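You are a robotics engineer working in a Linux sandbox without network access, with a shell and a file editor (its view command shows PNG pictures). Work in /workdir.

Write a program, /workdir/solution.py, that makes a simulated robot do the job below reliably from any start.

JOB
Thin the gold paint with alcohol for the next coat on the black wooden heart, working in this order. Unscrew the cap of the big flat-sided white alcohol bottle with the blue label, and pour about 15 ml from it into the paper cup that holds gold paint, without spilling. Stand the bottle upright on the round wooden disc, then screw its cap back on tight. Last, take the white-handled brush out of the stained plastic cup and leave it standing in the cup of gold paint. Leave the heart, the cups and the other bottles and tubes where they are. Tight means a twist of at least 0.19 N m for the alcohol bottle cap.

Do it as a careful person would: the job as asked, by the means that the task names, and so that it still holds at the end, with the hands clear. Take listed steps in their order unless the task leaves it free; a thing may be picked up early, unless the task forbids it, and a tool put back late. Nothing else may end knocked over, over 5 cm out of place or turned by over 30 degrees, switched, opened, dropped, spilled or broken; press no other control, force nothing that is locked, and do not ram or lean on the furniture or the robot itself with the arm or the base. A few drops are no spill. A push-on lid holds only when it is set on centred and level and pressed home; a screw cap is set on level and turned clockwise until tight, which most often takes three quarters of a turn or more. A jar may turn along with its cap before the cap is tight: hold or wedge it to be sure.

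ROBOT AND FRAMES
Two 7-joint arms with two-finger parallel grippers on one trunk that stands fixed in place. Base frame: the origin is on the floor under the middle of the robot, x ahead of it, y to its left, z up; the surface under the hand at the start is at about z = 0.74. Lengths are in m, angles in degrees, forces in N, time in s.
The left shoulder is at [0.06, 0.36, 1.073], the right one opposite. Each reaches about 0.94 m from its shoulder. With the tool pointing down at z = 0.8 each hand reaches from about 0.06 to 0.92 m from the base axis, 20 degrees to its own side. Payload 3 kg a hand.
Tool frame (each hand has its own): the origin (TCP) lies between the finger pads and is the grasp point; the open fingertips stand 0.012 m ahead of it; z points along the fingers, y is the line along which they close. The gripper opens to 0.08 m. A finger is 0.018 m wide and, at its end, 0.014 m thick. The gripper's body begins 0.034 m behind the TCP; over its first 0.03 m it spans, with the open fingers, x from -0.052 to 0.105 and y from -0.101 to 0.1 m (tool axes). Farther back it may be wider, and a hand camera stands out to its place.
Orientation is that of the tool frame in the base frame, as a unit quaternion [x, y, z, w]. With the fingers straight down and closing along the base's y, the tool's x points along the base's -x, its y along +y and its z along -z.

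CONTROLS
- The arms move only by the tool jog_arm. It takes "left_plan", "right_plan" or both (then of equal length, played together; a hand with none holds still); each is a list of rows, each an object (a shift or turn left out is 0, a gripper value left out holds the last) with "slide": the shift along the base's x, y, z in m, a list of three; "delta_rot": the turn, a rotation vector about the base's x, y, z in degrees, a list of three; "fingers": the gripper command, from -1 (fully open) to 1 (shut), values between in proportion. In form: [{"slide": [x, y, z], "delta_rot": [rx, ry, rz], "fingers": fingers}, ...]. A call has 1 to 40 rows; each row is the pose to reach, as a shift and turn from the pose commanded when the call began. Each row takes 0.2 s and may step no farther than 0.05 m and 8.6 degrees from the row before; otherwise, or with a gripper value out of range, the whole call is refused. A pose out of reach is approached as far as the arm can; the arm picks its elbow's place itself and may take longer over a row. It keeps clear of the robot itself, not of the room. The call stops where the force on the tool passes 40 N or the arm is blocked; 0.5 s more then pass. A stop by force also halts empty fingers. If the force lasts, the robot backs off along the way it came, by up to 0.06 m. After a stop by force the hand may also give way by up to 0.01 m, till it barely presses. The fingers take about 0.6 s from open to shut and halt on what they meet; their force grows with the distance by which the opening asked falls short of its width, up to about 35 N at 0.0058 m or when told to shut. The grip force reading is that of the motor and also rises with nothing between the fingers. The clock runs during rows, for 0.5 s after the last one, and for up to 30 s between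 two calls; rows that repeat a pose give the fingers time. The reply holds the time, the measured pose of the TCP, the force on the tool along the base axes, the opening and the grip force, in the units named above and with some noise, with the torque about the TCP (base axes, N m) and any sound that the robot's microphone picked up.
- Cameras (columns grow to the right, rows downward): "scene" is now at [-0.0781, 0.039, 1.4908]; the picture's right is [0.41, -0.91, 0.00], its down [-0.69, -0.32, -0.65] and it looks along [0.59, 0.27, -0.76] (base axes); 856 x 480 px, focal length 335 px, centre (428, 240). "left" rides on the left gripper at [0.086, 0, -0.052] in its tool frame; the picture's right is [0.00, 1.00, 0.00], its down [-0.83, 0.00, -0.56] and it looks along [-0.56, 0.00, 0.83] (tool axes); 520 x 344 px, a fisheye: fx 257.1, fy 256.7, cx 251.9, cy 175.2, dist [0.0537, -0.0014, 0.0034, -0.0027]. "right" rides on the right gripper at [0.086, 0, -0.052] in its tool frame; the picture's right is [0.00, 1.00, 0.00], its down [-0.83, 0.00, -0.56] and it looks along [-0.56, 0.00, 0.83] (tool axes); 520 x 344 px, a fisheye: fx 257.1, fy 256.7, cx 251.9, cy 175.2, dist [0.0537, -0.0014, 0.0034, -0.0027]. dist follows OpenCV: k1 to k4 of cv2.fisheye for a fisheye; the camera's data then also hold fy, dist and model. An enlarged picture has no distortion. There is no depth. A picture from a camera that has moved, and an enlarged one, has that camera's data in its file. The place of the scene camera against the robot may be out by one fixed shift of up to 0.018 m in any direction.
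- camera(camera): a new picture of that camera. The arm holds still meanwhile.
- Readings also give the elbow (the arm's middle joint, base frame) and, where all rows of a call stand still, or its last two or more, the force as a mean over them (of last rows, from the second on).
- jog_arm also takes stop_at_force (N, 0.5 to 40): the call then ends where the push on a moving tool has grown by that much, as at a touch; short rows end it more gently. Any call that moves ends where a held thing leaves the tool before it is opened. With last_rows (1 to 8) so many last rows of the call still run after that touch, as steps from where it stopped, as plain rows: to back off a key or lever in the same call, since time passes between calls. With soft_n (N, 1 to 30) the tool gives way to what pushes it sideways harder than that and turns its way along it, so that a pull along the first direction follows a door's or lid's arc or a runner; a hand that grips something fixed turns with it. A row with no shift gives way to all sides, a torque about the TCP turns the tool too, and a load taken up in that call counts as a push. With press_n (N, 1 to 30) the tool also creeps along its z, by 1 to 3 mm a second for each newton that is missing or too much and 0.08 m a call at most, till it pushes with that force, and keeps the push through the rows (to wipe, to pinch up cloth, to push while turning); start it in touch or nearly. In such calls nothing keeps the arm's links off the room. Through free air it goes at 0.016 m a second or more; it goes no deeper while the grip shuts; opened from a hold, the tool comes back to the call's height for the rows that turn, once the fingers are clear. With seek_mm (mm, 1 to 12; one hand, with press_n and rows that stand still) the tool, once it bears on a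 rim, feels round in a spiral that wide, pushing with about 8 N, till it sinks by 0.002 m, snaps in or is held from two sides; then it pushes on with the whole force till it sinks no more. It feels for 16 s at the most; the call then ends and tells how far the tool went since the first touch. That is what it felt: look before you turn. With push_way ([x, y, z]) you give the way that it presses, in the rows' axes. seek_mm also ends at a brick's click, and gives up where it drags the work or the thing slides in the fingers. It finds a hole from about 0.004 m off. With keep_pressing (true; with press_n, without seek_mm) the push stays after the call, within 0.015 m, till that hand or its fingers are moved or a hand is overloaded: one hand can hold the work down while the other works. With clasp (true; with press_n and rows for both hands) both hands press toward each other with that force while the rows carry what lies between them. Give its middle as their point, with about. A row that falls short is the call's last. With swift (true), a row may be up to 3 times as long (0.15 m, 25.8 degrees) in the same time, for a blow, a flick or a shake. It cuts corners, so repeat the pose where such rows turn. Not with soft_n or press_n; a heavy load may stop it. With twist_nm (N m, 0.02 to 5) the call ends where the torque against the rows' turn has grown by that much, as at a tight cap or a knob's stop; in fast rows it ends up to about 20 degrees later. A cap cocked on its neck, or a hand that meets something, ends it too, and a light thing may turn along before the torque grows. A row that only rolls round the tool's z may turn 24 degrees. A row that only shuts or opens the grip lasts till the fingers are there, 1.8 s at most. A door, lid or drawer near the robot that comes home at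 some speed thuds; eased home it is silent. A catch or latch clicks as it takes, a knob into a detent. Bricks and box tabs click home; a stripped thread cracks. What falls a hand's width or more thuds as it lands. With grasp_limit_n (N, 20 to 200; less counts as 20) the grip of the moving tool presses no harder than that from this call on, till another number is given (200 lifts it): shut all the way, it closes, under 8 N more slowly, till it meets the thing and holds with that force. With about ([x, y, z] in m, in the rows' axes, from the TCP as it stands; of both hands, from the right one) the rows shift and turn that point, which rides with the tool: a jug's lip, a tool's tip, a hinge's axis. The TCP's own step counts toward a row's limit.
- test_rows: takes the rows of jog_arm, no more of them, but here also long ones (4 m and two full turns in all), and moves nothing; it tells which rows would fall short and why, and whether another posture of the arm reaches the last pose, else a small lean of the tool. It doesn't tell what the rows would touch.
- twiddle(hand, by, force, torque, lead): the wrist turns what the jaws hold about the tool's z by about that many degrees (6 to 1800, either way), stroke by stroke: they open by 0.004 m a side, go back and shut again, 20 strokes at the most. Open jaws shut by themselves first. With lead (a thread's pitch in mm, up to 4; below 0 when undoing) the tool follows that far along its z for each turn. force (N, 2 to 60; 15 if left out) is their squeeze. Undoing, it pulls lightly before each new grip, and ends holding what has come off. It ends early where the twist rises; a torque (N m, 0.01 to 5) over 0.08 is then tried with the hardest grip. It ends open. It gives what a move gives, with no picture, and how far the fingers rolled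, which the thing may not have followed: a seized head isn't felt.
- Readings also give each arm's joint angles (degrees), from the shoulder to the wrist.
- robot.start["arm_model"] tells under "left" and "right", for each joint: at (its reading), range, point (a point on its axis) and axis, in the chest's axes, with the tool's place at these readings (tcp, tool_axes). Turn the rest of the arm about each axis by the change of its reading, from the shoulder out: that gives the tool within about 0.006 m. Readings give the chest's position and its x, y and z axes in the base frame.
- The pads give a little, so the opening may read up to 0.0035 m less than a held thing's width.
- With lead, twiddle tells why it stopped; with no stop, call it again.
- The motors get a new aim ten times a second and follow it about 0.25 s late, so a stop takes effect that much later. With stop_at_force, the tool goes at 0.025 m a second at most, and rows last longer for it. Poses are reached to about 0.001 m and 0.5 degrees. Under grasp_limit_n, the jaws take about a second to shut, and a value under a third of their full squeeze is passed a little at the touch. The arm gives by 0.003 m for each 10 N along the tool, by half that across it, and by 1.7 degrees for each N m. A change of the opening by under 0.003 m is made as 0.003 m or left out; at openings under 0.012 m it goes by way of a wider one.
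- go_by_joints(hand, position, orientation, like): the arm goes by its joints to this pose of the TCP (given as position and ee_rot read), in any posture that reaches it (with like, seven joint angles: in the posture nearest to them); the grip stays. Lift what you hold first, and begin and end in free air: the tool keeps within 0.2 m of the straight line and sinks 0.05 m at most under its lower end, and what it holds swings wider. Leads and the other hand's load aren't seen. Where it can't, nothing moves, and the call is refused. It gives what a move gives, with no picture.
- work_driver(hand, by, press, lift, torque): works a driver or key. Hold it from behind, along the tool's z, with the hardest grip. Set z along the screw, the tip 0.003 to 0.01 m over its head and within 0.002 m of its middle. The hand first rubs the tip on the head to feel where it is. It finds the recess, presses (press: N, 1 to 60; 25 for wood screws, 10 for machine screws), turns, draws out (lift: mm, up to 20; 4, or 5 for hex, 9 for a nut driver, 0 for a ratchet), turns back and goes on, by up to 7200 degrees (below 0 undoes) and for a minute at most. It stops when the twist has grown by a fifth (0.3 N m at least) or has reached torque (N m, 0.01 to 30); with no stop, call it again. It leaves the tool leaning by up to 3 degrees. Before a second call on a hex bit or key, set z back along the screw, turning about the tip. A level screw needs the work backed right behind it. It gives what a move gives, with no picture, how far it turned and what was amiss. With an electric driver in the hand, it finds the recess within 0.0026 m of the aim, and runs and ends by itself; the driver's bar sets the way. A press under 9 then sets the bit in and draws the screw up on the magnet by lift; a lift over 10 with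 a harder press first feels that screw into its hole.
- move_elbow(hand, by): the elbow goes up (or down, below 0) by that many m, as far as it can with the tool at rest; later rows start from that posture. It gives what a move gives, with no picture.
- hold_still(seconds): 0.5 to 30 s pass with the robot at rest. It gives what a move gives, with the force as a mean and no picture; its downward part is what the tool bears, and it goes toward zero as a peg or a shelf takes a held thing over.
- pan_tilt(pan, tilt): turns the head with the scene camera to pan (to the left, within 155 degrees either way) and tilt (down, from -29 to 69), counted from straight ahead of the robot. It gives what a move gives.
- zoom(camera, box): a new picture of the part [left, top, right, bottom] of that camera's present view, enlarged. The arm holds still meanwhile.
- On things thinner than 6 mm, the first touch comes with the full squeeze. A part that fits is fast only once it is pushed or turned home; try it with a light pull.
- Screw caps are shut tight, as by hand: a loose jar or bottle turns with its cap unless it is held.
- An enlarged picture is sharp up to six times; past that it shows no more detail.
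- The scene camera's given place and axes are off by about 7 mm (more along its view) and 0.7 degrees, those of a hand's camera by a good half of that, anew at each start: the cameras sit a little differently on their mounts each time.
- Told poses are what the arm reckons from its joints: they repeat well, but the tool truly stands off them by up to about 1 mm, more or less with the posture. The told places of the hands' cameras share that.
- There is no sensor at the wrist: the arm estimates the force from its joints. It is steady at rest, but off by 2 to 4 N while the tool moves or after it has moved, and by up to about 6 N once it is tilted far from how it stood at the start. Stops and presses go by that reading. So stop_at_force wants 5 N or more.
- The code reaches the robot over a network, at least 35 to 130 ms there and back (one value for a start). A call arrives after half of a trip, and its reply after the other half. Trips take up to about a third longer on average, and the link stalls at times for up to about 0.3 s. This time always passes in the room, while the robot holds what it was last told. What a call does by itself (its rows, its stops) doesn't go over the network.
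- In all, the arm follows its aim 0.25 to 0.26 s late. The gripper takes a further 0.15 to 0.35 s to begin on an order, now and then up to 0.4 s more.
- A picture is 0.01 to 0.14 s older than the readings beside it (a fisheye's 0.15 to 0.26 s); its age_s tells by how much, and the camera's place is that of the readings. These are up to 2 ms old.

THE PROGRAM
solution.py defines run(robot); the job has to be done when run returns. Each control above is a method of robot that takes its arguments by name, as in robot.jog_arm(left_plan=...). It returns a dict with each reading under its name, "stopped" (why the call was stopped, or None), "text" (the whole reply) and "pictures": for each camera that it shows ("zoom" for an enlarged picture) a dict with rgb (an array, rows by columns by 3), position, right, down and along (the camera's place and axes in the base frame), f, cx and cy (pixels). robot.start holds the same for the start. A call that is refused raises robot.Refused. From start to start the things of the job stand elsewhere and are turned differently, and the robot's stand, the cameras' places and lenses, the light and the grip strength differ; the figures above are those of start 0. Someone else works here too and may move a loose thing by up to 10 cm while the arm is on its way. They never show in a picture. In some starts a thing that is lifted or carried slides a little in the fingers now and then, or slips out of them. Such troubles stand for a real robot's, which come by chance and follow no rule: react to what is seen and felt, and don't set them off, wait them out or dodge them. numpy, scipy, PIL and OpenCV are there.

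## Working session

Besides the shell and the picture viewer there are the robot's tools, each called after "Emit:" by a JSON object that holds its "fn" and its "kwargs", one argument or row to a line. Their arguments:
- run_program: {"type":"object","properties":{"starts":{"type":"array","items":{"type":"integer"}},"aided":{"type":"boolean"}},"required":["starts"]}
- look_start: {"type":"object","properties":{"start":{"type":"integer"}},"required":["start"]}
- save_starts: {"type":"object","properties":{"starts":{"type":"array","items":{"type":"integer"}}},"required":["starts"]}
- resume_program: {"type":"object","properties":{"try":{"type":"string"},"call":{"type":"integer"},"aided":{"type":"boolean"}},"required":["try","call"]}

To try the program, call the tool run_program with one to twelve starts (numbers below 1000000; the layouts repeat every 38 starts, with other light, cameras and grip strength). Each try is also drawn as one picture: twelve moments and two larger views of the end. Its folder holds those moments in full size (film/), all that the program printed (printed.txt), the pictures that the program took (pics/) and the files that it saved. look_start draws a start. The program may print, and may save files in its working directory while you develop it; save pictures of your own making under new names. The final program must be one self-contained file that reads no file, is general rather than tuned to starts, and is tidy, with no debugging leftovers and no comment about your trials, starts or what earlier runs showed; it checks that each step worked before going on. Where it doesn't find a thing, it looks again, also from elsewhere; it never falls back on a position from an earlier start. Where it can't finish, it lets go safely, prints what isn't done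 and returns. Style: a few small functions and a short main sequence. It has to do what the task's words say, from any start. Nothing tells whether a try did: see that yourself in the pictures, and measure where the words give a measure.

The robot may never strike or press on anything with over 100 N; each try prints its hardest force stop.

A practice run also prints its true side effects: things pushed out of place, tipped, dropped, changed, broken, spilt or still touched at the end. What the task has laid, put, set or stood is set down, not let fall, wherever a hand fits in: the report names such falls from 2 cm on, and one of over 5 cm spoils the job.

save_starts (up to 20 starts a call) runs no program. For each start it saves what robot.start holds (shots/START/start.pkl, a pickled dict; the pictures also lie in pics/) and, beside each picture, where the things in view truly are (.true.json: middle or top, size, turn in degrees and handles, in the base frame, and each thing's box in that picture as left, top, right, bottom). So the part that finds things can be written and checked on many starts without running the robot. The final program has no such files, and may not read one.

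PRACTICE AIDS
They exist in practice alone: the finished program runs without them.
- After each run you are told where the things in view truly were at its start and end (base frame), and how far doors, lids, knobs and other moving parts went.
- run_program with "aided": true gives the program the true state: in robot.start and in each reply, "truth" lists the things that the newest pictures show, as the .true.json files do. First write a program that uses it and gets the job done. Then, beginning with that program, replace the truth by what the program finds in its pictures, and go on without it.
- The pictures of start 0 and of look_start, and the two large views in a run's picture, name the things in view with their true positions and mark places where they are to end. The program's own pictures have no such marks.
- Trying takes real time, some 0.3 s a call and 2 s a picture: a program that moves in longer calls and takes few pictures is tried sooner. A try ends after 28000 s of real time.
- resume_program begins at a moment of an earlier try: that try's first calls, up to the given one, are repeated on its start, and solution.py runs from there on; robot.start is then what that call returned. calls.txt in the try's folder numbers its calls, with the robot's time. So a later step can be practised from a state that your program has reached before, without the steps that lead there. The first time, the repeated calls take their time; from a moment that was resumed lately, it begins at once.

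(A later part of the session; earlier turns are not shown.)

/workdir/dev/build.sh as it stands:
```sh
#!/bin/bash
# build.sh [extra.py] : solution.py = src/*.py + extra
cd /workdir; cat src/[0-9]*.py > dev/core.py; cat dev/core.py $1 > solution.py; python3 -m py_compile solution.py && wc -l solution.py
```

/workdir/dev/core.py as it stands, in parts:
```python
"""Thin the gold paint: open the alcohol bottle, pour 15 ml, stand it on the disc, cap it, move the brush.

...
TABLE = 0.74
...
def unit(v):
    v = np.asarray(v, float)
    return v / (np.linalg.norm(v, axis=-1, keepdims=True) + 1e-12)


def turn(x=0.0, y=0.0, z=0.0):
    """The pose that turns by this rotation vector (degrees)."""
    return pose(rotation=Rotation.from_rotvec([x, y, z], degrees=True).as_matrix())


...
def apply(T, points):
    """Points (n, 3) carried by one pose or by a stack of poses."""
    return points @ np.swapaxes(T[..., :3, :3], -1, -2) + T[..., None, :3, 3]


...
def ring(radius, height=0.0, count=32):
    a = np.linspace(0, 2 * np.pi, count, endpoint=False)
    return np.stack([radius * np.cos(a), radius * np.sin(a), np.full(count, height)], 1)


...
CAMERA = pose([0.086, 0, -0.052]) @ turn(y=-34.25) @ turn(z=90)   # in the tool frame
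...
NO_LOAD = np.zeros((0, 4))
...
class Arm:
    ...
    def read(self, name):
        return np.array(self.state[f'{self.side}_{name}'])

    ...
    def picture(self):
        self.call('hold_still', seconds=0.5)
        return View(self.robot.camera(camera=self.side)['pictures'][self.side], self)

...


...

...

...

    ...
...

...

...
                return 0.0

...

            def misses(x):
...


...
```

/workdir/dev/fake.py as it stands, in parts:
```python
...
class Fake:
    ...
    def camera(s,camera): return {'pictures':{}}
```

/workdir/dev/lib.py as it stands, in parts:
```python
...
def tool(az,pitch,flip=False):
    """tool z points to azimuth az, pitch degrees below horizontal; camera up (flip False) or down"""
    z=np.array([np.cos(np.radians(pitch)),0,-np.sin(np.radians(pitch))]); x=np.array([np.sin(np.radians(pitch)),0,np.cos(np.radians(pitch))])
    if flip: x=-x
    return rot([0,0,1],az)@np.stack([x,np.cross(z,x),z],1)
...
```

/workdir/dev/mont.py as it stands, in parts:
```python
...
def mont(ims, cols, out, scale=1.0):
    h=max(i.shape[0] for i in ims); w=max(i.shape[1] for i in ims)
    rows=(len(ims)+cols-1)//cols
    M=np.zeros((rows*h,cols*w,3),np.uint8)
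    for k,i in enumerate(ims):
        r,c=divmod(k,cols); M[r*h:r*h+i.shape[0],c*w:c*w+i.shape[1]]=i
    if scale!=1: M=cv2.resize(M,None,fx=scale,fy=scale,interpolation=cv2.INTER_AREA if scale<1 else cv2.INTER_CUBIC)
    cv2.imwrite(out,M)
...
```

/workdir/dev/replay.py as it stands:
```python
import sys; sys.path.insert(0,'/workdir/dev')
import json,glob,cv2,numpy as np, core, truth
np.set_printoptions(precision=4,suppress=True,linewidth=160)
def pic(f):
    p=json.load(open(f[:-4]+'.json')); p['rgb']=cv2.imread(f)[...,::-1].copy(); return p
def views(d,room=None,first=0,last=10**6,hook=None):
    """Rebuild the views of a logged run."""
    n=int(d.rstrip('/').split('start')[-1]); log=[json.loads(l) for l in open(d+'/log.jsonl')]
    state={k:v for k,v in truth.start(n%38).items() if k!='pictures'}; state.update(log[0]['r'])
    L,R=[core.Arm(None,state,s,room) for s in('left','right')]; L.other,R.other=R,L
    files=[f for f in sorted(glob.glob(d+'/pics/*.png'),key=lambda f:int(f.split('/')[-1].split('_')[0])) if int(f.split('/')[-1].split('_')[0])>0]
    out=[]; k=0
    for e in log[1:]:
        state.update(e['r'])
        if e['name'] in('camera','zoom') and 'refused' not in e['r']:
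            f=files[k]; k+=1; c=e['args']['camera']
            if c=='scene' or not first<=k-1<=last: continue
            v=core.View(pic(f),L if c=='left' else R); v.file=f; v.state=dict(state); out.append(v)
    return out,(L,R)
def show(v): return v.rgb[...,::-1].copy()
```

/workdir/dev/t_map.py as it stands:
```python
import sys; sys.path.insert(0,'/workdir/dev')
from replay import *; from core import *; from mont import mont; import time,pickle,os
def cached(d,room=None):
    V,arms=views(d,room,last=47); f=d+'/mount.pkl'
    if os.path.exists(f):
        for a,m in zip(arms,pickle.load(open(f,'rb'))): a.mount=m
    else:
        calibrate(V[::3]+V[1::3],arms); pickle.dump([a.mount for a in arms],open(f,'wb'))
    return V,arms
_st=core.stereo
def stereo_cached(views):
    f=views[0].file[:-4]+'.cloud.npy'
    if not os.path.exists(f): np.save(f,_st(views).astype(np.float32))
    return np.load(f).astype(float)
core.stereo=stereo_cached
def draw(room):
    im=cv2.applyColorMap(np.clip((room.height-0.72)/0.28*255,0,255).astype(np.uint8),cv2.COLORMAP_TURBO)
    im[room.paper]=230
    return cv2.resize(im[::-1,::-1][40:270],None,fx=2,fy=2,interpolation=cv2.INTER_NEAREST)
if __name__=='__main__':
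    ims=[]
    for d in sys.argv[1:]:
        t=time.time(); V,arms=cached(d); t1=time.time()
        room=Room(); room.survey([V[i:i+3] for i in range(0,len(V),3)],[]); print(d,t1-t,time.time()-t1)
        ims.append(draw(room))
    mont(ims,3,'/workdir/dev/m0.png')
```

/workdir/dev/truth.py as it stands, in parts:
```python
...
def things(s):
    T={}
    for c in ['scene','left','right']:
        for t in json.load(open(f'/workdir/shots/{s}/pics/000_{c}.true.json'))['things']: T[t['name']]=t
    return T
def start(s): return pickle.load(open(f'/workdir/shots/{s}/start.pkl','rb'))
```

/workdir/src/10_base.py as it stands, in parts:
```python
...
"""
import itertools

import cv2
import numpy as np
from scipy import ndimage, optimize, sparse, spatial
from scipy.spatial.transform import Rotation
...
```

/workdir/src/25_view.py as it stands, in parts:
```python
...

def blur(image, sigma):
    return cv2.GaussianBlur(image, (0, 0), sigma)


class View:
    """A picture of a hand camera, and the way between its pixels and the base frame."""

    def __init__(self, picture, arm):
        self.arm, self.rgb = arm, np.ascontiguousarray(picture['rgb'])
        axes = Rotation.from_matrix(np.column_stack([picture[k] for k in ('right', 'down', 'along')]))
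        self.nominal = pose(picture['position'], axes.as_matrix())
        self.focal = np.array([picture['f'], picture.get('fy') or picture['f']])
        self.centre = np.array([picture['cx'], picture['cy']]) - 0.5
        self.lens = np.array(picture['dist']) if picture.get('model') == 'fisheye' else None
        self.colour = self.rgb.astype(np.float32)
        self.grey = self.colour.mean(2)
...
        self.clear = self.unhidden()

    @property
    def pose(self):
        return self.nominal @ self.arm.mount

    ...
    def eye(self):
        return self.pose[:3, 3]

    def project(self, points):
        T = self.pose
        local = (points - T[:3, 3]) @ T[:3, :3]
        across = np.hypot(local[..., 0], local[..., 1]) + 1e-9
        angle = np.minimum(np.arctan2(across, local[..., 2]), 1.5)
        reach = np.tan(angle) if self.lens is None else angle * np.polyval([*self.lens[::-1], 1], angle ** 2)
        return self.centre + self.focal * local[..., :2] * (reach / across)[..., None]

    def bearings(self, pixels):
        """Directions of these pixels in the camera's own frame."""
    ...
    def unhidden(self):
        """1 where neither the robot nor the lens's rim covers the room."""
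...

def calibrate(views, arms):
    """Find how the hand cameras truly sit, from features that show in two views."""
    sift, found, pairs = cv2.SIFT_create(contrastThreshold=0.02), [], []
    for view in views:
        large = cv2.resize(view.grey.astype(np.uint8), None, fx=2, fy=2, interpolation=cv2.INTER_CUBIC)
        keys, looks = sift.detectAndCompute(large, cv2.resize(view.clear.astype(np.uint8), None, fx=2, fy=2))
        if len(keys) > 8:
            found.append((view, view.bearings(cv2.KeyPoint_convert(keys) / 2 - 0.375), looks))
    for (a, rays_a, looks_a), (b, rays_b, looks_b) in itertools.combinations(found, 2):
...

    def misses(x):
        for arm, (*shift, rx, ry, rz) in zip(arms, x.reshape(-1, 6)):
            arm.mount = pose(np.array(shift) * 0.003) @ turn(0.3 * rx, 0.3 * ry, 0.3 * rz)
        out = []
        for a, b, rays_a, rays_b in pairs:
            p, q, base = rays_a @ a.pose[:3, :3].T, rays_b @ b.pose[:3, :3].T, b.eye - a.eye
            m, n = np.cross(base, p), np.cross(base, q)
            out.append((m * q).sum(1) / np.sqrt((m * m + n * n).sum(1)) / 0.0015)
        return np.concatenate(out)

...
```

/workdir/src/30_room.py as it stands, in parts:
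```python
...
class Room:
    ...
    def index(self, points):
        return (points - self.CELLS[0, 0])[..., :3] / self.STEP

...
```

View /workdir/dev/m0.png

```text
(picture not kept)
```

```bash
cd /workdir && cat > src/28_things.py <<'E'


# ---------------------------------------------------------------- the things of the job

def slab(half_x, half_y, corner, height):
    """A level rectangle with rounded corners."""
    round_part = ring(corner, height, 24) @ turn(z=7.5)[:3, :3]
    return round_part + np.sign(round_part) * [half_x - corner, half_y - corner, 0]


def drum(radius, low, high):
    return np.vstack([ring(radius, low), ring(radius, high)])


class Thing:
    """A thing of known shape. Its outlines in a picture are those of its convex parts."""

    parts = ()           # point sets in the thing's own frame
    balls = NO_LOAD      # balls that cover it
    free = (0, 1)        # what a fit may change: shifts x, y, z, then turns about x, y, z

    def __init__(self, where):
        self.pose = where

    @property
    def place(self):
        return self.pose[:3, 3]

    def distance(self, points):
        gaps = spatial.distance.cdist(points.reshape(-1, 3), apply(self.pose, self.balls[:, :3])) - self.balls[:, 3]
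        return gaps.min(1).reshape(points.shape[:-1])

    def outline(self, view, count=48):
        """Points (own frame) on the outlines that this view shows, and the outlines' normals in the picture."""
        points, normals, covers = [], [], []
        for part in self.parts:
            pixels = view.project(apply(self.pose, part)).astype(np.float32)
            hull = cv2.convexHull(pixels, returnPoints=False)[:, 0]
            hull = np.append(hull, hull[0])
            run = np.append(0, np.cumsum(np.linalg.norm(np.diff(pixels[hull], axis=0), axis=1)))
            steps = np.linspace(0, run[-1], count, endpoint=False)
            on = np.stack([np.interp(steps, run, column) for column in part[hull].T], 1)
            pixels = view.project(apply(self.pose, on))
            shown = [all(cv2.pointPolygonTest(cover, tuple(p), True) < -1 for cover in covers) for p in pixels]
            points.append(on[shown])
            normals.append(unit(np.roll(pixels, 1, 0) - np.roll(pixels, -1, 0))[shown, ::-1] * [-1, 1])
            if np.ptp(part[:, 2]) > 0:
                covers.append(pixels.astype(np.float32))
        return np.vstack(points), np.vstack(normals)

    def edges(self, view, reach):
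        """Outline points, their normals, the nearest good edge of each within reach (m), and its weight."""
        points, normals = self.outline(view)
        pixels = view.project(apply(self.pose, points))
        scale = view.focal[0] / np.linalg.norm(self.place - view.eye)
        step = max(0.5, reach * scale / 12)
        span = np.arange(-15, 16) * step
        lines = (pixels[:, None] + span[:, None] * normals[:, None]).astype(np.float32)
        seen = cv2.remap(view.clear, lines, None, cv2.INTER_NEAREST).min(1) > 0
        profile = cv2.remap(view.soft, lines, None, cv2.INTER_LINEAR)
        slope = np.linalg.norm(ndimage.gaussian_filter1d(profile, 1, axis=1, order=1, mode='nearest'), axis=2)
        slope /= min(step, 1)
        peak = (slope == ndimage.maximum_filter1d(slope, 3, axis=1))
        merit = (peak * slope / (slope + 0.06) * np.exp(-0.5 * (span / max(reach * scale * 0.6, 1.2)) ** 2))[:, 1:-1]
        best, rows = merit.argmax(1) + 1, np.arange(len(points))
        a, b, c = (slope[rows, best + k] for k in (-1, 0, 1))
        offset = span[best] + step * ((c - a) / np.maximum(4 * b - 2 * a - 2 * c, 1e-6)).clip(-1, 1)
        weight = b ** 2 / (b ** 2 + 0.02 ** 2) * (merit.max(1) > 0)
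        return points[seen], normals[seen], (pixels + offset[:, None] * normals)[seen], weight[seen], scale

    def fit(self, views, reach=0.006, free=None):
        """Move the thing till its outlines lie on edges of the views; tells what share of them then does."""
        free, share = list(free or self.free), 0.0
        for reach in np.geomspace(reach, 0.001, 6):
            found = [(view, *self.edges(view, reach)) for view in views]
            weight = np.concatenate([f[4] for f in found])
            if len(weight) < 12:
                return 0.0

            def moved(x):
                change = np.zeros(6)
                change[free] = x
                return self.pose @ pose(change[:3] / 1000) @ turn(*change[3:])

            def misses(x):
                T = moved(x)
                return np.concatenate([((view.project(apply(T, points)) - edge) * normals).sum(1)
                                       / max(reach * scale / 3, 0.5) for view, points, normals, edge, _, scale in found])
            x = optimize.least_squares(lambda x: np.append(misses(x) * weight, x / 10), np.zeros(len(free)),
                                       loss='cauchy', max_nfev=8).x
            share = np.mean(weight * (np.abs(misses(x)) < 1.5))
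            self.pose = moved(x)
        return share


class Disc(Thing):
    parts = [drum(0.05, 0, 0.006)]
    balls = np.array([(0, 0, -0.2, 0.001)])


class Cup(Thing):
    parts = [ring(0.0283, 0.055), ring(0.0255, 0.055)]


class Bottle(Thing):
    BODY = np.vstack([slab(0.038, 0.0255, 0.01, 0.004), slab(0.038, 0.0255, 0.01, 0.125), ring(0.013, 0.148)])
    parts = [ring(0.0138, 0.169), drum(0.0145, 0.154, 0.168), BODY]
    free = (0, 1, 5)
E
python3 - <<'E'
p='/workdir/src/25_view.py'; s=open(p).read()
s=s.replace('''        self.clear = self.unhidden()''','''        self.soft = blur(np.log(self.colour + 20), 0.7 if self.lens is not None else 1.0)
        self.clear = self.unhidden()''')
s=s.replace('''class View:''','''def blur(image, sigma):
    return cv2.GaussianBlur(image, (0, 0), sigma)


class View:''')
s=s.replace("    print(weight.sum(), len(weight), np.median(np.abs(misses(x)[weight])), x)\n","    misses(x)\n")
open(p,'w').write(s)
p='/workdir/src/30_room.py'; s=open(p).read()
s=s.replace('''def blur(image, sigma):
    return cv2.GaussianBlur(image, (0, 0), sigma)


''','')
open(p,'w').write(s)
E
dev/build.sh; cat > dev/t_fit.py <<'E'
from t_map import *
def true_things(n):
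    T=truth.things(n%38); out={}
    for k,c,name in(('disc',Disc,'round blank'),('cup',Cup,'gold paint cup'),('bottle',Bottle,'alcohol bottle')):
        t=T[name]; out[k]=c(pose([*t['centre'][:2],TABLE])@turn(z=t['yaw']*(k=='bottle')))
    return out
def overlay(v,th,size=200,half=None,found=True):
    pts,nor,edge,w,scale=th.edges(v,0.002); pix=v.project(apply(th.pose,pts))
    if len(pix)<3: return np.zeros((size,size,3),np.uint8)
    c=(pix.max(0)+pix.min(0))/2; half=half or np.ptp(pix,axis=0).max()*0.65; k=size/2/half
    M=np.array([[k,0,size/2-k*c[0]],[0,k,size/2-k*c[1]]]); im=cv2.warpAffine(show(v),M,(size,size),flags=cv2.INTER_CUBIC)
    for p in pix: cv2.circle(im,tuple(((p*k+M[:,2])*16).astype(int)),14,(0,200,0),-1,cv2.LINE_AA,4)
    return im
if __name__=='__main__':
  for d in sys.argv[1:]:
    V,arms=cached(d); n=int(d.split('start')[-1]); print(d)
    for a in arms:
        print(' ',a.side,'mount',a.mount[:3,3]*1000,end=' ')
        for k,th in true_things(n).items():
            p0=th.place.copy(); U=[v for v in V if v.arm is a and np.linalg.norm(v.eye[:2]-p0[:2])<0.4]
            s=th.fit(U,0.008,free=list(th.free)+[2]) if U else 0
            print(k,len(U),round(s,2),np.round((th.place-p0)*1000,1),end=' ')
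        print()
E
cd dev; python3 t_fit.py ../runs/011_* ../runs/012_start{38,41,43,55}
```

```text
627 solution.py
../runs/011_start0
  left mount [-0.0901 -0.7077  0.4083] disc 9 0.74 [ 0.1  1.3 -0.3] cup 18 0.44 [-0.7  2.5  3.1] bottle 7 0.56 [1.3 0.1 6.6] 
  right mount [ 5.8564 -3.1215 -0.2428] disc 13 0.75 [-1.5  0.   5.3] cup 4 0.35 [ 0.  -7.3 11.2] bottle 0 0 [0. 0. 0.] 
../runs/011_start23
  left mount [ 0.2879 -0.6604  1.1242] disc 11 0.74 [ 0.4  0.6 -4.9] cup 12 0.43 [ 0.5  3.8 -1.8] bottle 8 0.55 [-0.2 -0.1 -1.4] 
  right mount [ 1.6096  2.1613 -6.5769] disc 5 0.83 [-0.9  0.5 -2.3] cup 0 0 [0. 0. 0.] bottle 6 0.55 [ 0.5  1.  -1.1] 
../runs/011_start3
  left mount [ 3.1376 -0.1167  1.2464] disc 2 0.93 [ 0.3  1.3 -0.1] cup 0 0 [0. 0. 0.] bottle 0 0 [0. 0. 0.] 
  right mount [ 1.7758  0.3383 -1.2669] disc 8 0.77 [ 1.5  0.4 -2.9] cup 8 0.57 [1.3 0.6 1.1] bottle 8 0.64 [ 0.7 -0.3 -1.5] 
../runs/011_start31
  left mount [ 4.6354 -0.9787 -0.0409] disc 11 0.82 [ 0.2 -0.1  0.8] cup 9 0.44 [-2.  -3.   1.8] bottle 6 0.46 [-0.6 -1.2  5. ] 
  right mount [-0.1485 -2.6488 -6.2428] disc 4 0.87 [-1.3 -1.2  1. ] cup 5 0.38 [-4.4 -0.3  0.8] bottle 0 0 [0. 0. 0.] 
../runs/012_start38
  left mount [-2.2257  2.5792  0.6515] disc 9 0.88 [ 1.4  3.1 -2.5] cup 19 0.5 [ 0.8  2.3 -0.5] bottle 11 0.73 [1.3 2.3 0.5] 
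  right mount [ 1.666  -0.9437  1.7127] disc 12 0.85 [ 0.1  1.6 -3.1] cup 4 0.57 [  8.8  28.1 -32.7] bottle 0 0 [0. 0. 0.] 
../runs/012_start41
  left mount [-1.1166 -1.7871 15.0619] disc 1 0.75 [  3.1  -4.9 -11.2] cup 0 0 [0. 0. 0.] bottle 0 0 [0. 0. 0.] 
  right mount [-1.2641 -0.2184  7.0333] disc 10 0.9 [  2.    0.  -12.8] cup 15 0.51 [ 1.  -0.9 -6.2] bottle 15 0.63 [ 0.9 -0.3 -9.3] 
../runs/012_start43
  left mount [ 3.5763 -1.7577 11.1796] disc 7 0.85 [ 0.2  2.  -6.2] cup 9 0.56 [ 0.7  0.9 -3.5] bottle 8 0.67 [-1.   1.1 -2.6] 
  right mount [ 5.5725  2.4812 -7.294 ] disc 7 0.88 [ 0.4  0.1 -5.5] cup 9 0.49 [ 1.3  2.5 -7.1] bottle 3 0.83 [-0.9 -0.7 -2. ] 
../runs/012_start55
  left mount [ -3.67     0.0709 -15.2329] disc 0 0 [0. 0. 0.] cup 0 0 [0. 0. 0.] bottle 0 0 [0. 0. 0.] 
  right mount [ -1.1039  -1.332  -17.7054] disc 12 0.81 [-0.6 -0.5  7. ] cup 24 0.4 [-0.3 -2.3  4.8] bottle 14 0.54 [-0.6 -0.  10.3] 
```

```bash
cd /workdir/dev && cat > t_fing.py <<'E'
from t_fit import *
ims=[]
for d in ('012_start38','012_start55','012_start69'):
    V,arms=views('/workdir/runs/'+d,last=47)
    for a in arms:
        U=[v for v in V if v.arm is a]
        m=np.percentile([v.rgb for v in U],70,axis=0).astype(np.uint8)[...,::-1]
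        v=U[0]; T=v.nominal@np.linalg.inv(CAMERA); a.mount=np.eye(4)
        for s in(-1,1):
            box=np.array([(x,s*y,z) for x in(-.009,.009) for y in(.04,.054) for z in(-0.005,.012)])
            pix=v.project(apply(T,box)); c=pix.mean(0); k=5; M=np.array([[k,0,230-k*c[0]],[0,k,230-k*c[1]]])
            im=cv2.warpAffine(m,M,(460,460),flags=cv2.INTER_CUBIC); im=(255*(im/255.)**0.55).astype(np.uint8)
            for i,j in itertools.combinations(range(8),2):
                if (box[i]!=box[j]).sum()==1: cv2.line(im,tuple((pix[i]*k+M[:,2]).astype(int)),tuple((pix[j]*k+M[:,2]).astype(int)),(0,255,0),1)
            ims.append(im)
mont(ims,4,'m0.png')
print(np.linalg.inv(v.nominal)@pose(v.state[a.side+'_position'],Rotation.from_quat(v.state[a.side+'_ee_rot']).as_matrix())@CAMERA)
E
python3 t_fing.py
```

```text
[[ 1.     -0.0002  0.0011  0.0002]
 [ 0.0002  1.     -0.0001  0.0007]
 [-0.0011  0.0001  1.     -0.0012]
 [ 0.      0.      0.      1.    ]]
```

View /workdir/dev/m0.png

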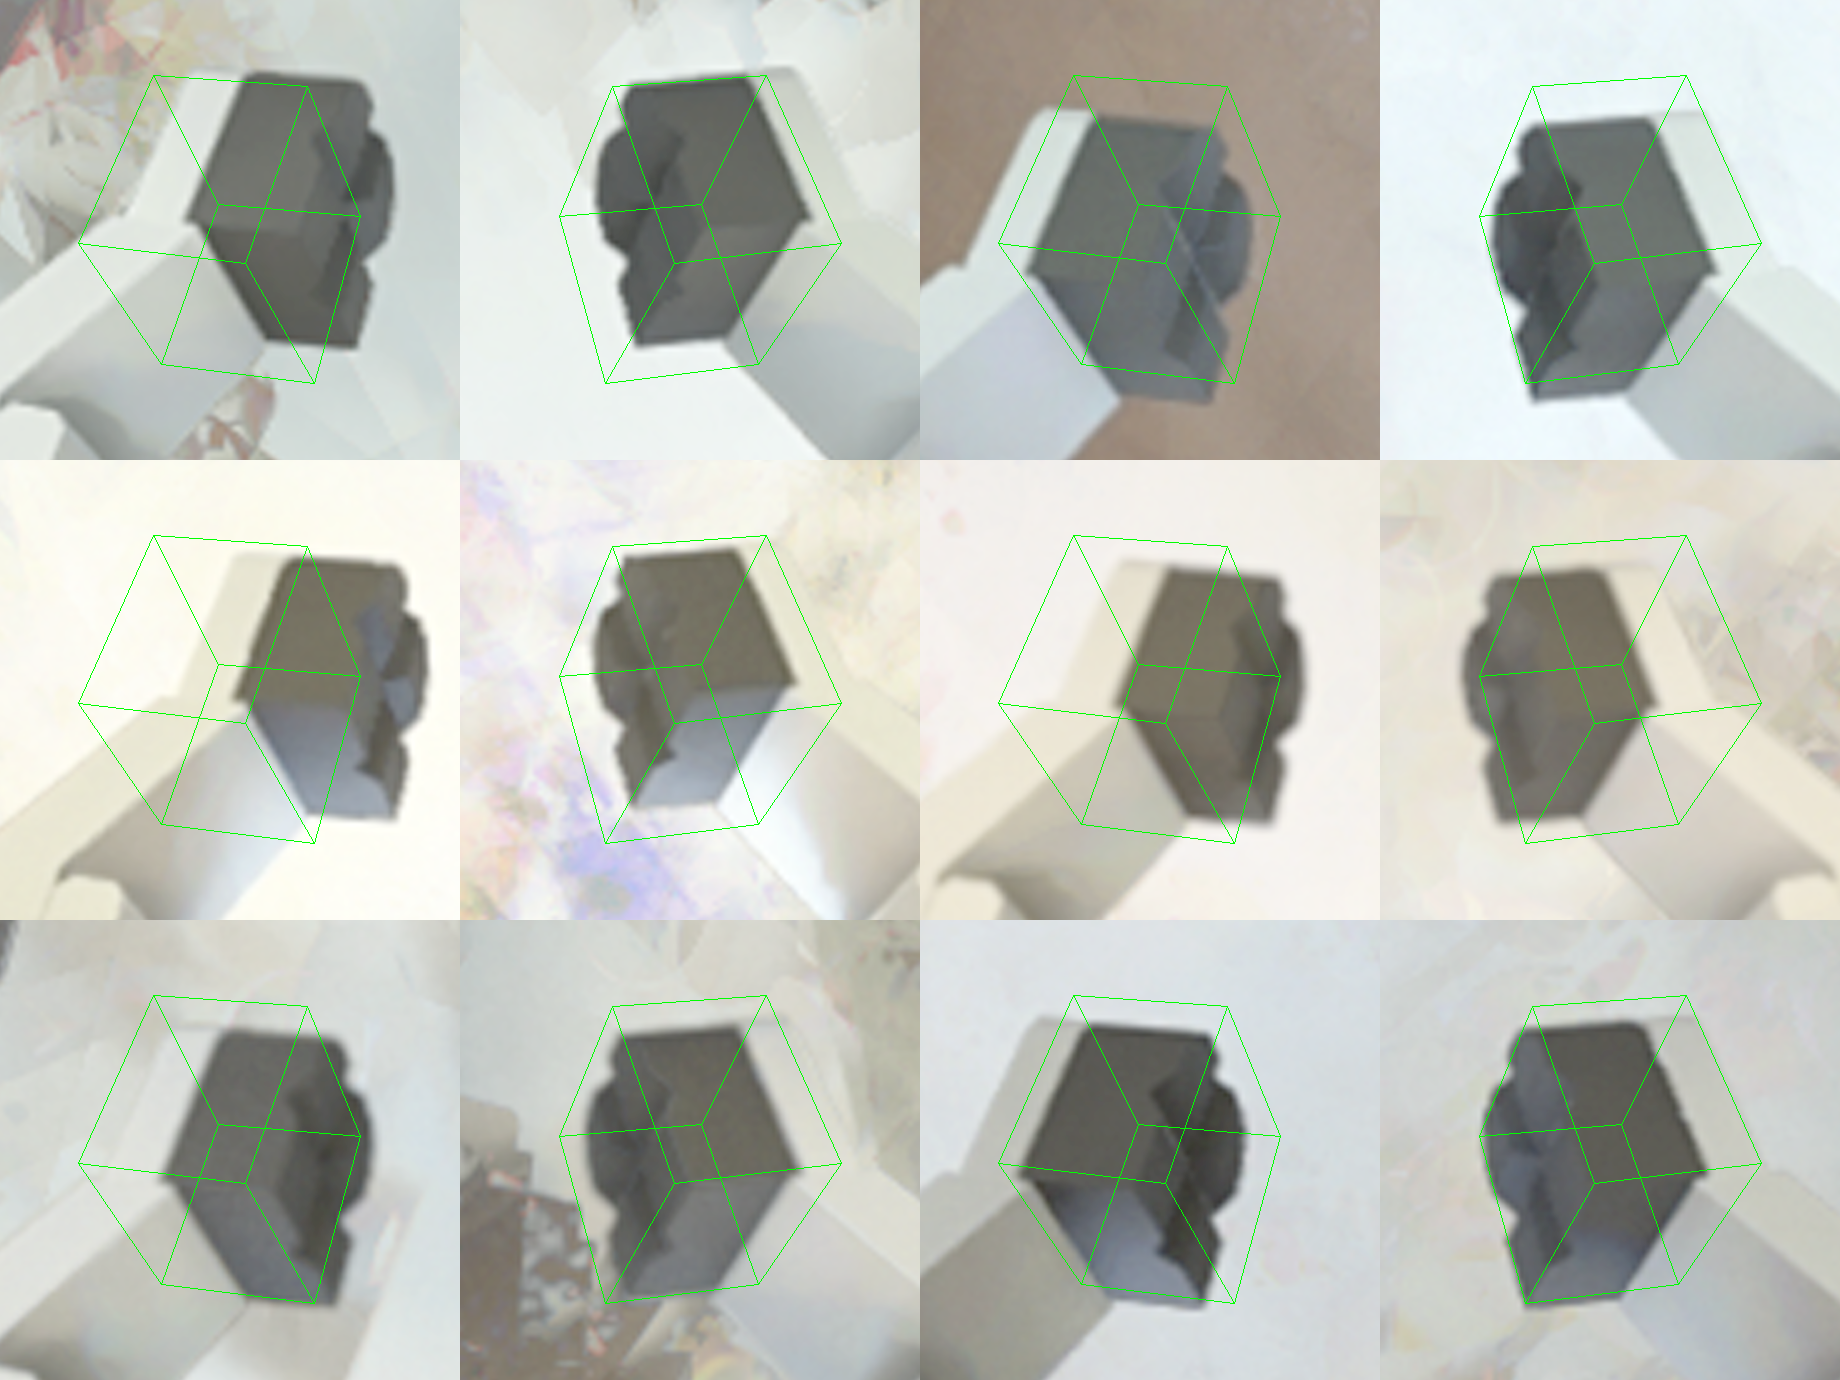

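```bash
cd /workdir && python3 - <<'E'
p='/workdir/src/25_view.py'; s=open(p).read()
i=s.index('def calibrate'); s=s[:i].rstrip()+'\n'
s=s.replace('''        self.arm, self.rgb = arm, np.ascontiguousarray(picture['rgb'])
''','''        self.arm, self.tool = arm, arm.pose
''')
s=s.replace('''        self.colour = self.rgb.astype(np.float32)
        self.grey = self.colour.mean(2)
        self.soft = blur(np.log(self.colour + 20), 0.7 if self.lens is not None else 1.0)
        self.clear = self.unhidden()
''','''        self.develop(picture['rgb'])
        self.clear = self.unhidden()

    def develop(self, rgb):
        self.colour = np.ascontiguousarray(rgb, np.float32)
        self.grey = self.colour.mean(2)
        self.soft = blur(np.log(self.colour + 20), 0.7 if self.lens is not None else 1.0)
''')
open(p,'w').write(s)
p='/workdir/src/10_base.py'; s=open(p).read()
s=s.replace("import itertools\n","import copy\nimport itertools\n").replace("optimize, sparse, spatial","optimize, spatial")
open(p,'w').write(s)
p='/workdir/src/28_things.py'; s=open(p).read()
s=s.replace('''class Disc(Thing):''','''class Pads(Thing):
    """The dark pads of the open fingers."""
    parts = [np.array(list(itertools.product((-0.0088, 0.0088), (s * 0.0405, s * 0.0485), (-0.006, 0.012))))
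             for s in (-1, 1)]
    free = (0, 1, 2)


class Disc(Thing):''')
open(p,'w').write(s)
E
cat > src/29_calibrate.py <<'E'


# ---------------------------------------------------------------- calibration of the hand cameras

def pad_sighting(views):
    """Where the TCP is told to be and where the finger pads show it, both from the camera."""
    view = copy.copy(views[0])
    view.develop(np.percentile([v.colour for v in views], 75, axis=0))
    view.clear = np.ones_like(view.clear)
    starts = [Pads(view.tool @ pose(shift)) for shift in np.vstack([np.zeros(3), 0.004 * np.eye(3), -0.004 * np.eye(3)])]
    pads = max(starts, key=lambda start: start.fit([view]))
    return apply(np.linalg.inv(view.pose), np.array([view.tool[:3, 3], pads.place]))


def matched_rays(views):
    """For pairs of views, the bearings of the features that show in both."""
    sift, found, pairs = cv2.SIFT_create(contrastThreshold=0.02), [], []
    for view in views:
        large, mask = (cv2.resize(a.astype(np.uint8), None, fx=2, fy=2) for a in (view.grey, view.clear))
        keys, looks = sift.detectAndCompute(large, mask)
        if len(keys) > 8:
            found.append((view, view.bearings(cv2.KeyPoint_convert(keys) / 2 - 0.375), looks))
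    for (a, rays_a, looks_a), (b, rays_b, looks_b) in itertools.combinations(found, 2):
        if 0.1 < np.linalg.norm(a.eye - b.eye) < 0.5:
            i = np.array([(m.queryIdx, m.trainIdx) for m, n in cv2.BFMatcher().knnMatch(looks_a, looks_b, 2)
                          if m.distance < 0.75 * n.distance], int).reshape(-1, 2)
            pairs.append((a, b, rays_a[i[:, 0]], rays_b[i[:, 1]]))
    return pairs


def calibrate(views, arms):
    """Find how the cameras truly sit: their place from the pads, their turn from matched features."""
    sightings = [pad_sighting([view for view in views if view.arm is arm]) for arm in arms]
    pairs = matched_rays(views)

    def misses(x):
        for arm, (told, seen), spin in zip(arms, sightings, x.reshape(-1, 3)):
            arm.mount = pose(told) @ turn(*spin) @ pose(-seen)
        out = []
        for a, b, rays_a, rays_b in pairs:
            p, q, base = rays_a @ a.pose[:3, :3].T, rays_b @ b.pose[:3, :3].T, b.eye - a.eye
            m, n = np.cross(base, p), np.cross(base, q)
            out.append(np.degrees((m * q).sum(1) / np.sqrt((m * m + n * n).sum(1))))
        return np.concatenate(out)

    x = np.zeros(3 * len(arms))
    for gate in (1.5, 0.5, 0.25):
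        near = np.abs(misses(x)) < gate
        x = optimize.least_squares(lambda x: np.append(misses(x)[near], x / 10), x, loss='cauchy', f_scale=gate / 5).x
    misses(x)
E
sed -i 's/def show(v): return v.rgb\[...,::-1\].copy()/def show(v): return v.colour[...,::-1].astype(np.uint8)/' dev/replay.py
dev/build.sh; cd dev; cat > t_fing.py <<'E'
from t_fit import *
ims=[]; S=[]; C=[]
for d in sorted(glob.glob('/workdir/runs/012_*')):
    V,arms=views(d,last=47)
    for a in arms:
        U=[v for v in V if v.arm is a][::3]
        told,seen=pad_sighting(U); print(d[-7:],(seen-told)*1000, (np.linalg.inv(U[0].tool)@U[0].nominal)[:3,3]*1000); S.append(seen-told)
        v=copy.copy(U[0]); v.develop(np.percentile([u.colour for u in U],75,axis=0)); v.clear=np.ones_like(v.clear)
        th=Pads(v.tool.copy()); th.pose[:3,3]=apply(v.pose,seen[None])[0]; 
        for k in(0,1):
            t=Pads(th.pose); t.parts=[Pads.parts[k]]; ims.append(overlay(v,t,230))
print(np.mean(S,0)*1000,np.std(S,0)*1000)
mont(ims[:32],8,'m0.png')
E
python3 t_fing.py
```

```text
656 solution.py
start38 [ 3.9406 -2.1009  2.6401] [ 85.402    0.6359 -52.6442]
start38 [-0.5086 -1.1153 -2.3667] [ 85.9169   0.161  -51.384 ]
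start41 [ 1.9892  2.2774 -3.1839] [ 84.9717  -0.036  -53.045 ]
start41 [ 0.975  -0.1599  4.4325] [ 85.4488  -0.4264 -50.573 ]
start43 [2.0629 2.1796 1.3038] [ 85.4589   0.8867 -52.6615]
start43 [-5.8189 -2.3169 11.0172] [ 85.3892  -0.1943 -50.5544]
start46 [ 3.1301 -3.3003 -0.8384] [ 86.4423   1.2358 -51.7376]
start46 [-1.3487 -0.5076 -0.5739] [ 85.5279   0.0843 -51.1175]
start47 [ 4.8966  3.7659 -4.0609] [ 85.9848   1.569  -52.2989]
start47 [1.1562 0.496  3.8698] [ 85.6249   0.1713 -50.6613]
start51 [-1.8535 -0.899   4.3915] [ 85.4615  -1.2572 -52.6192]
start51 [ 0.4474 -4.6689  5.0903] [ 85.4162   0.0009 -50.7292]
start55 [ 3.7355 -1.0126  7.0442] [ 86.9063  -1.2477 -51.508 ]
start55 [0.4225 0.844  9.9099] [ 85.8383  -0.0409 -50.6264]
start61 [-0.2047 -1.5238 -5.628 ] [ 87.2014  -1.1857 -51.2333]
start61 [ 0.8555 -3.4301 -4.1208] [ 85.5251   0.0055 -51.1174]
start64 [-1.1755 -2.3882 -6.5444] [ 87.5052  -1.301  -51.2244]
start64 [-0.2891 -1.048   4.1031] [ 85.7768   0.0646 -50.9044]
start69 [ 0.4751 -1.5416  0.7676] [ 86.9127  -1.3117 -51.5931]
start69 [-1.8454 -2.5545 -1.2037] [ 85.8857  -0.1798 -50.5659]
start74 [ 4.2407 -2.3314  2.0195] [ 87.5505   0.4096 -50.9415]
start74 [-2.8314 -3.4589  4.9181] [ 85.8646   0.2604 -50.6558]
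start75 [ 0.8185 -2.2918 -1.1155] [ 86.6076  -1.2813 -51.8682]
start75 [ 3.179  -1.6417  5.2933] [ 86.0054   0.0342 -51.1716]
[ 0.6854 -1.197   1.5485] [2.457  1.9543 4.5703]
```

View /workdir/dev/m0.png

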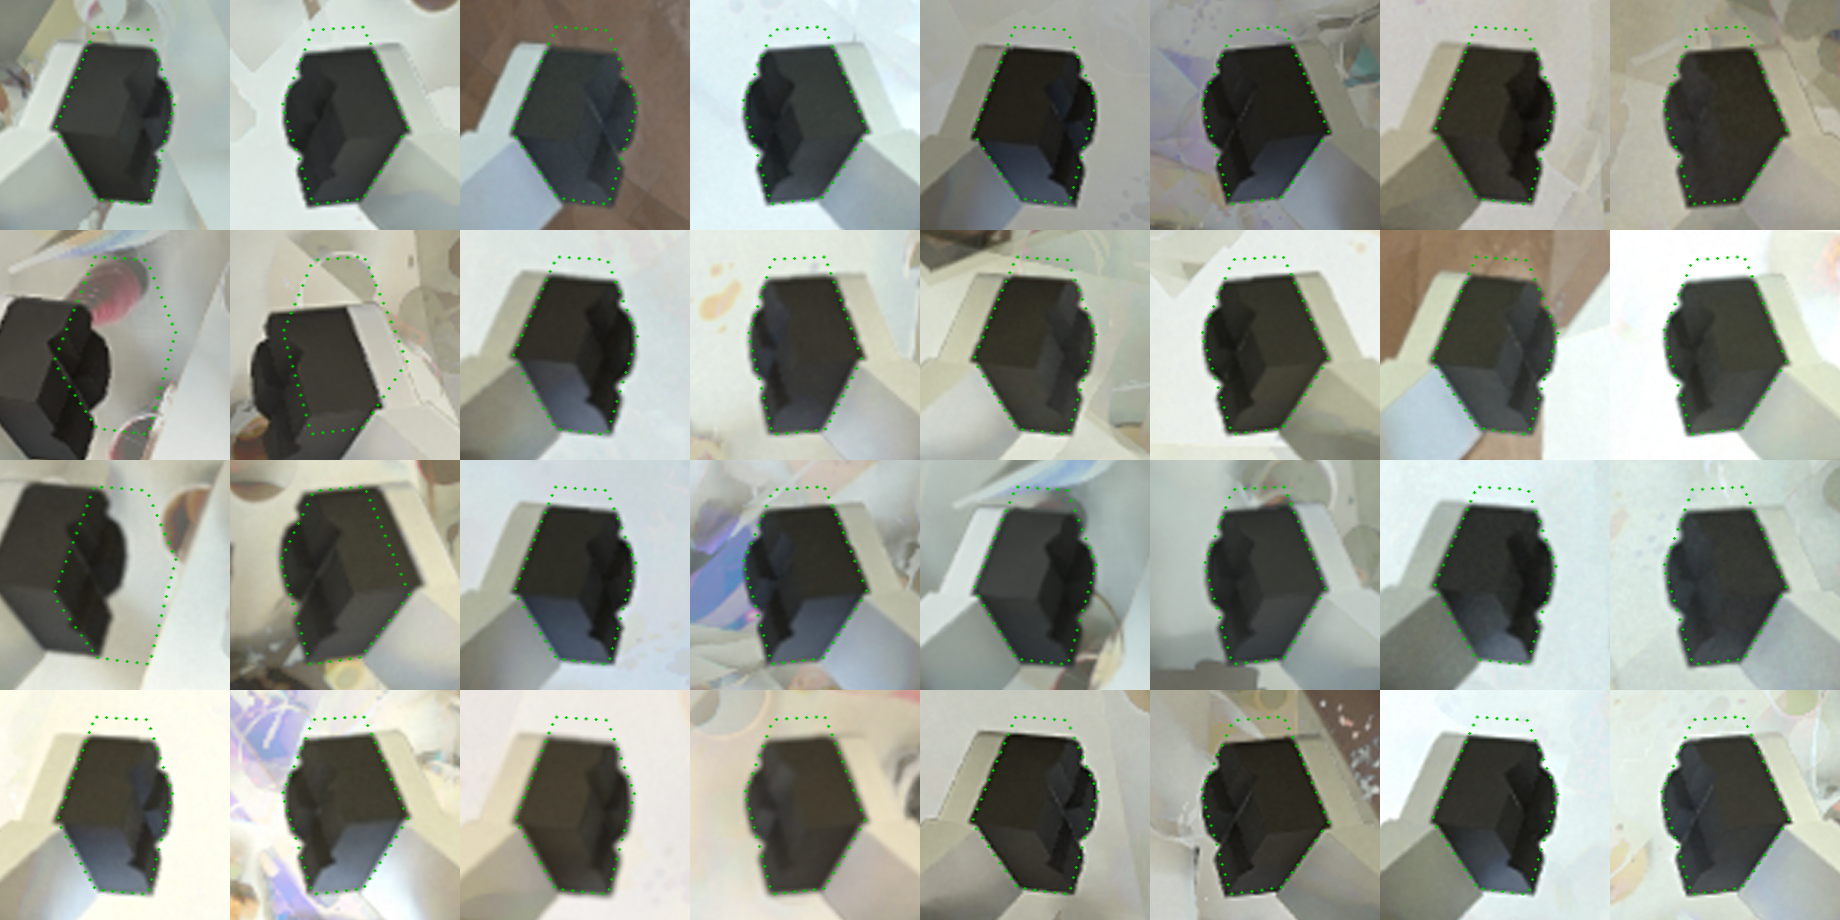

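```bash
cd /workdir && python3 - <<'E'
p='/workdir/src/29_calibrate.py'; s=open(p).read()
a=s.index("    starts = [Pads"); b=s.index("    return apply(np.linalg.inv(view.pose)")
s=s[:a]+'''    points, normals = Pads(view.tool).outline(view)
    shifts = np.array(list(itertools.product(np.arange(-0.015, 0.016, 0.0015), repeat=3)))
    pixels = view.project(apply(view.tool, points + shifts[:, None]))
    dark, bright = (cv2.remap(np.log(view.grey + 20), (pixels + k * normals).astype(np.float32), None, cv2.INTER_LINEAR)
                    for k in (-3, 3))
    pads = Pads(view.tool @ pose(shifts[(bright - dark).sum(1).argmax()]))
    pads.fit([view], 0.002)
'''+s[b:]
open(p,'w').write(s)
p='/workdir/src/28_things.py'; s=open(p).read()
s=s.replace("(-0.006, 0.012))))","(-0.005, 0.0105))))")
open(p,'w').write(s)
E
dev/build.sh; cd dev; cat > t_fing2.py <<'E'
from t_fit import *
def box(p): return [np.array(list(itertools.product((-p[0],p[0]),(s*p[1],s*p[2]),(p[3],p[4])))) for s in(-1,1)]
D=[]
for d in sorted(glob.glob('/workdir/runs/012_*')):
    V,arms=views(d,last=47)
    for a in arms:
        U=[v for v in V if v.arm is a]
        told,seen=pad_sighting(U)
        v=copy.copy(U[0]); v.develop(np.percentile([u.colour for u in U],75,axis=0)); v.clear=np.ones_like(v.clear)
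        th=Pads(v.tool.copy()); th.pose[:3,3]=apply(v.pose,seen[None])[0]; D.append((v,th)); 
        if len(D)==1:
            pts,n=th.outline(v); pix=v.project(apply(th.pose,pts))[:48]; print('outward normals',np.mean(((pix-pix.mean(0))*n[:48]).sum(1))>0)
    del V
def score(p):
    s=0
    for v,th in D[:8]:
        t=Pads(th.pose.copy()); t.parts=box(np.array([p[0],p[1],48.5,p[2],12])/1000); s+=t.fit([v],0.002)
    return s/8
for x in (8.0,8.4,8.8):
  for yi in (40,40.5,41):
    print(x,yi,[(z,round(score([x,yi,z]),3)) for z in(-2,-3,-3.5,-4,-5)])
E
python3 t_fing2.py
```

```text
661 solution.py
outward normals True
8.0 40 [(-2, np.float32(0.634)), (-3, np.float32(0.625)), (-3.5, np.float32(0.676)), (-4, np.float32(0.79)), (-5, np.float32(0.682))]
8.0 40.5 [(-2, np.float32(0.612)), (-3, np.float32(0.627)), (-3.5, np.float32(0.681)), (-4, np.float32(0.745)), (-5, np.float32(0.744))]
8.0 41 [(-2, np.float32(0.619)), (-3, np.float32(0.64)), (-3.5, np.float32(0.62)), (-4, np.float32(0.66)), (-5, np.float32(0.648))]
8.4 40 [(-2, np.float32(0.723)), (-3, np.float32(0.746)), (-3.5, np.float32(0.679)), (-4, np.float32(0.648)), (-5, np.float32(0.772))]
8.4 40.5 [(-2, np.float32(0.622)), (-3, np.float32(0.692)), (-3.5, np.float32(0.685)), (-4, np.float32(0.733)), (-5, np.float32(0.651))]
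8.4 41 [(-2, np.float32(0.591)), (-3, np.float32(0.674)), (-3.5, np.float32(0.623)), (-4, np.float32(0.672)), (-5, np.float32(0.596))]
8.8 40 [(-2, np.float32(0.792)), (-3, np.float32(0.796)), (-3.5, np.float32(0.746)), (-4, np.float32(0.781)), (-5, np.float32(0.801))]
8.8 40.5 [(-2, np.float32(0.697)), (-3, np.float32(0.766)), (-3.5, np.float32(0.636)), (-4, np.float32(0.634)), (-5, np.float32(0.742))]
8.8 41 [(-2, np.float32(0.616)), (-3, np.float32(0.707)), (-3.5, np.float32(0.643)), (-4, np.float32(0.607)), (-5, np.float32(0.585))]
```

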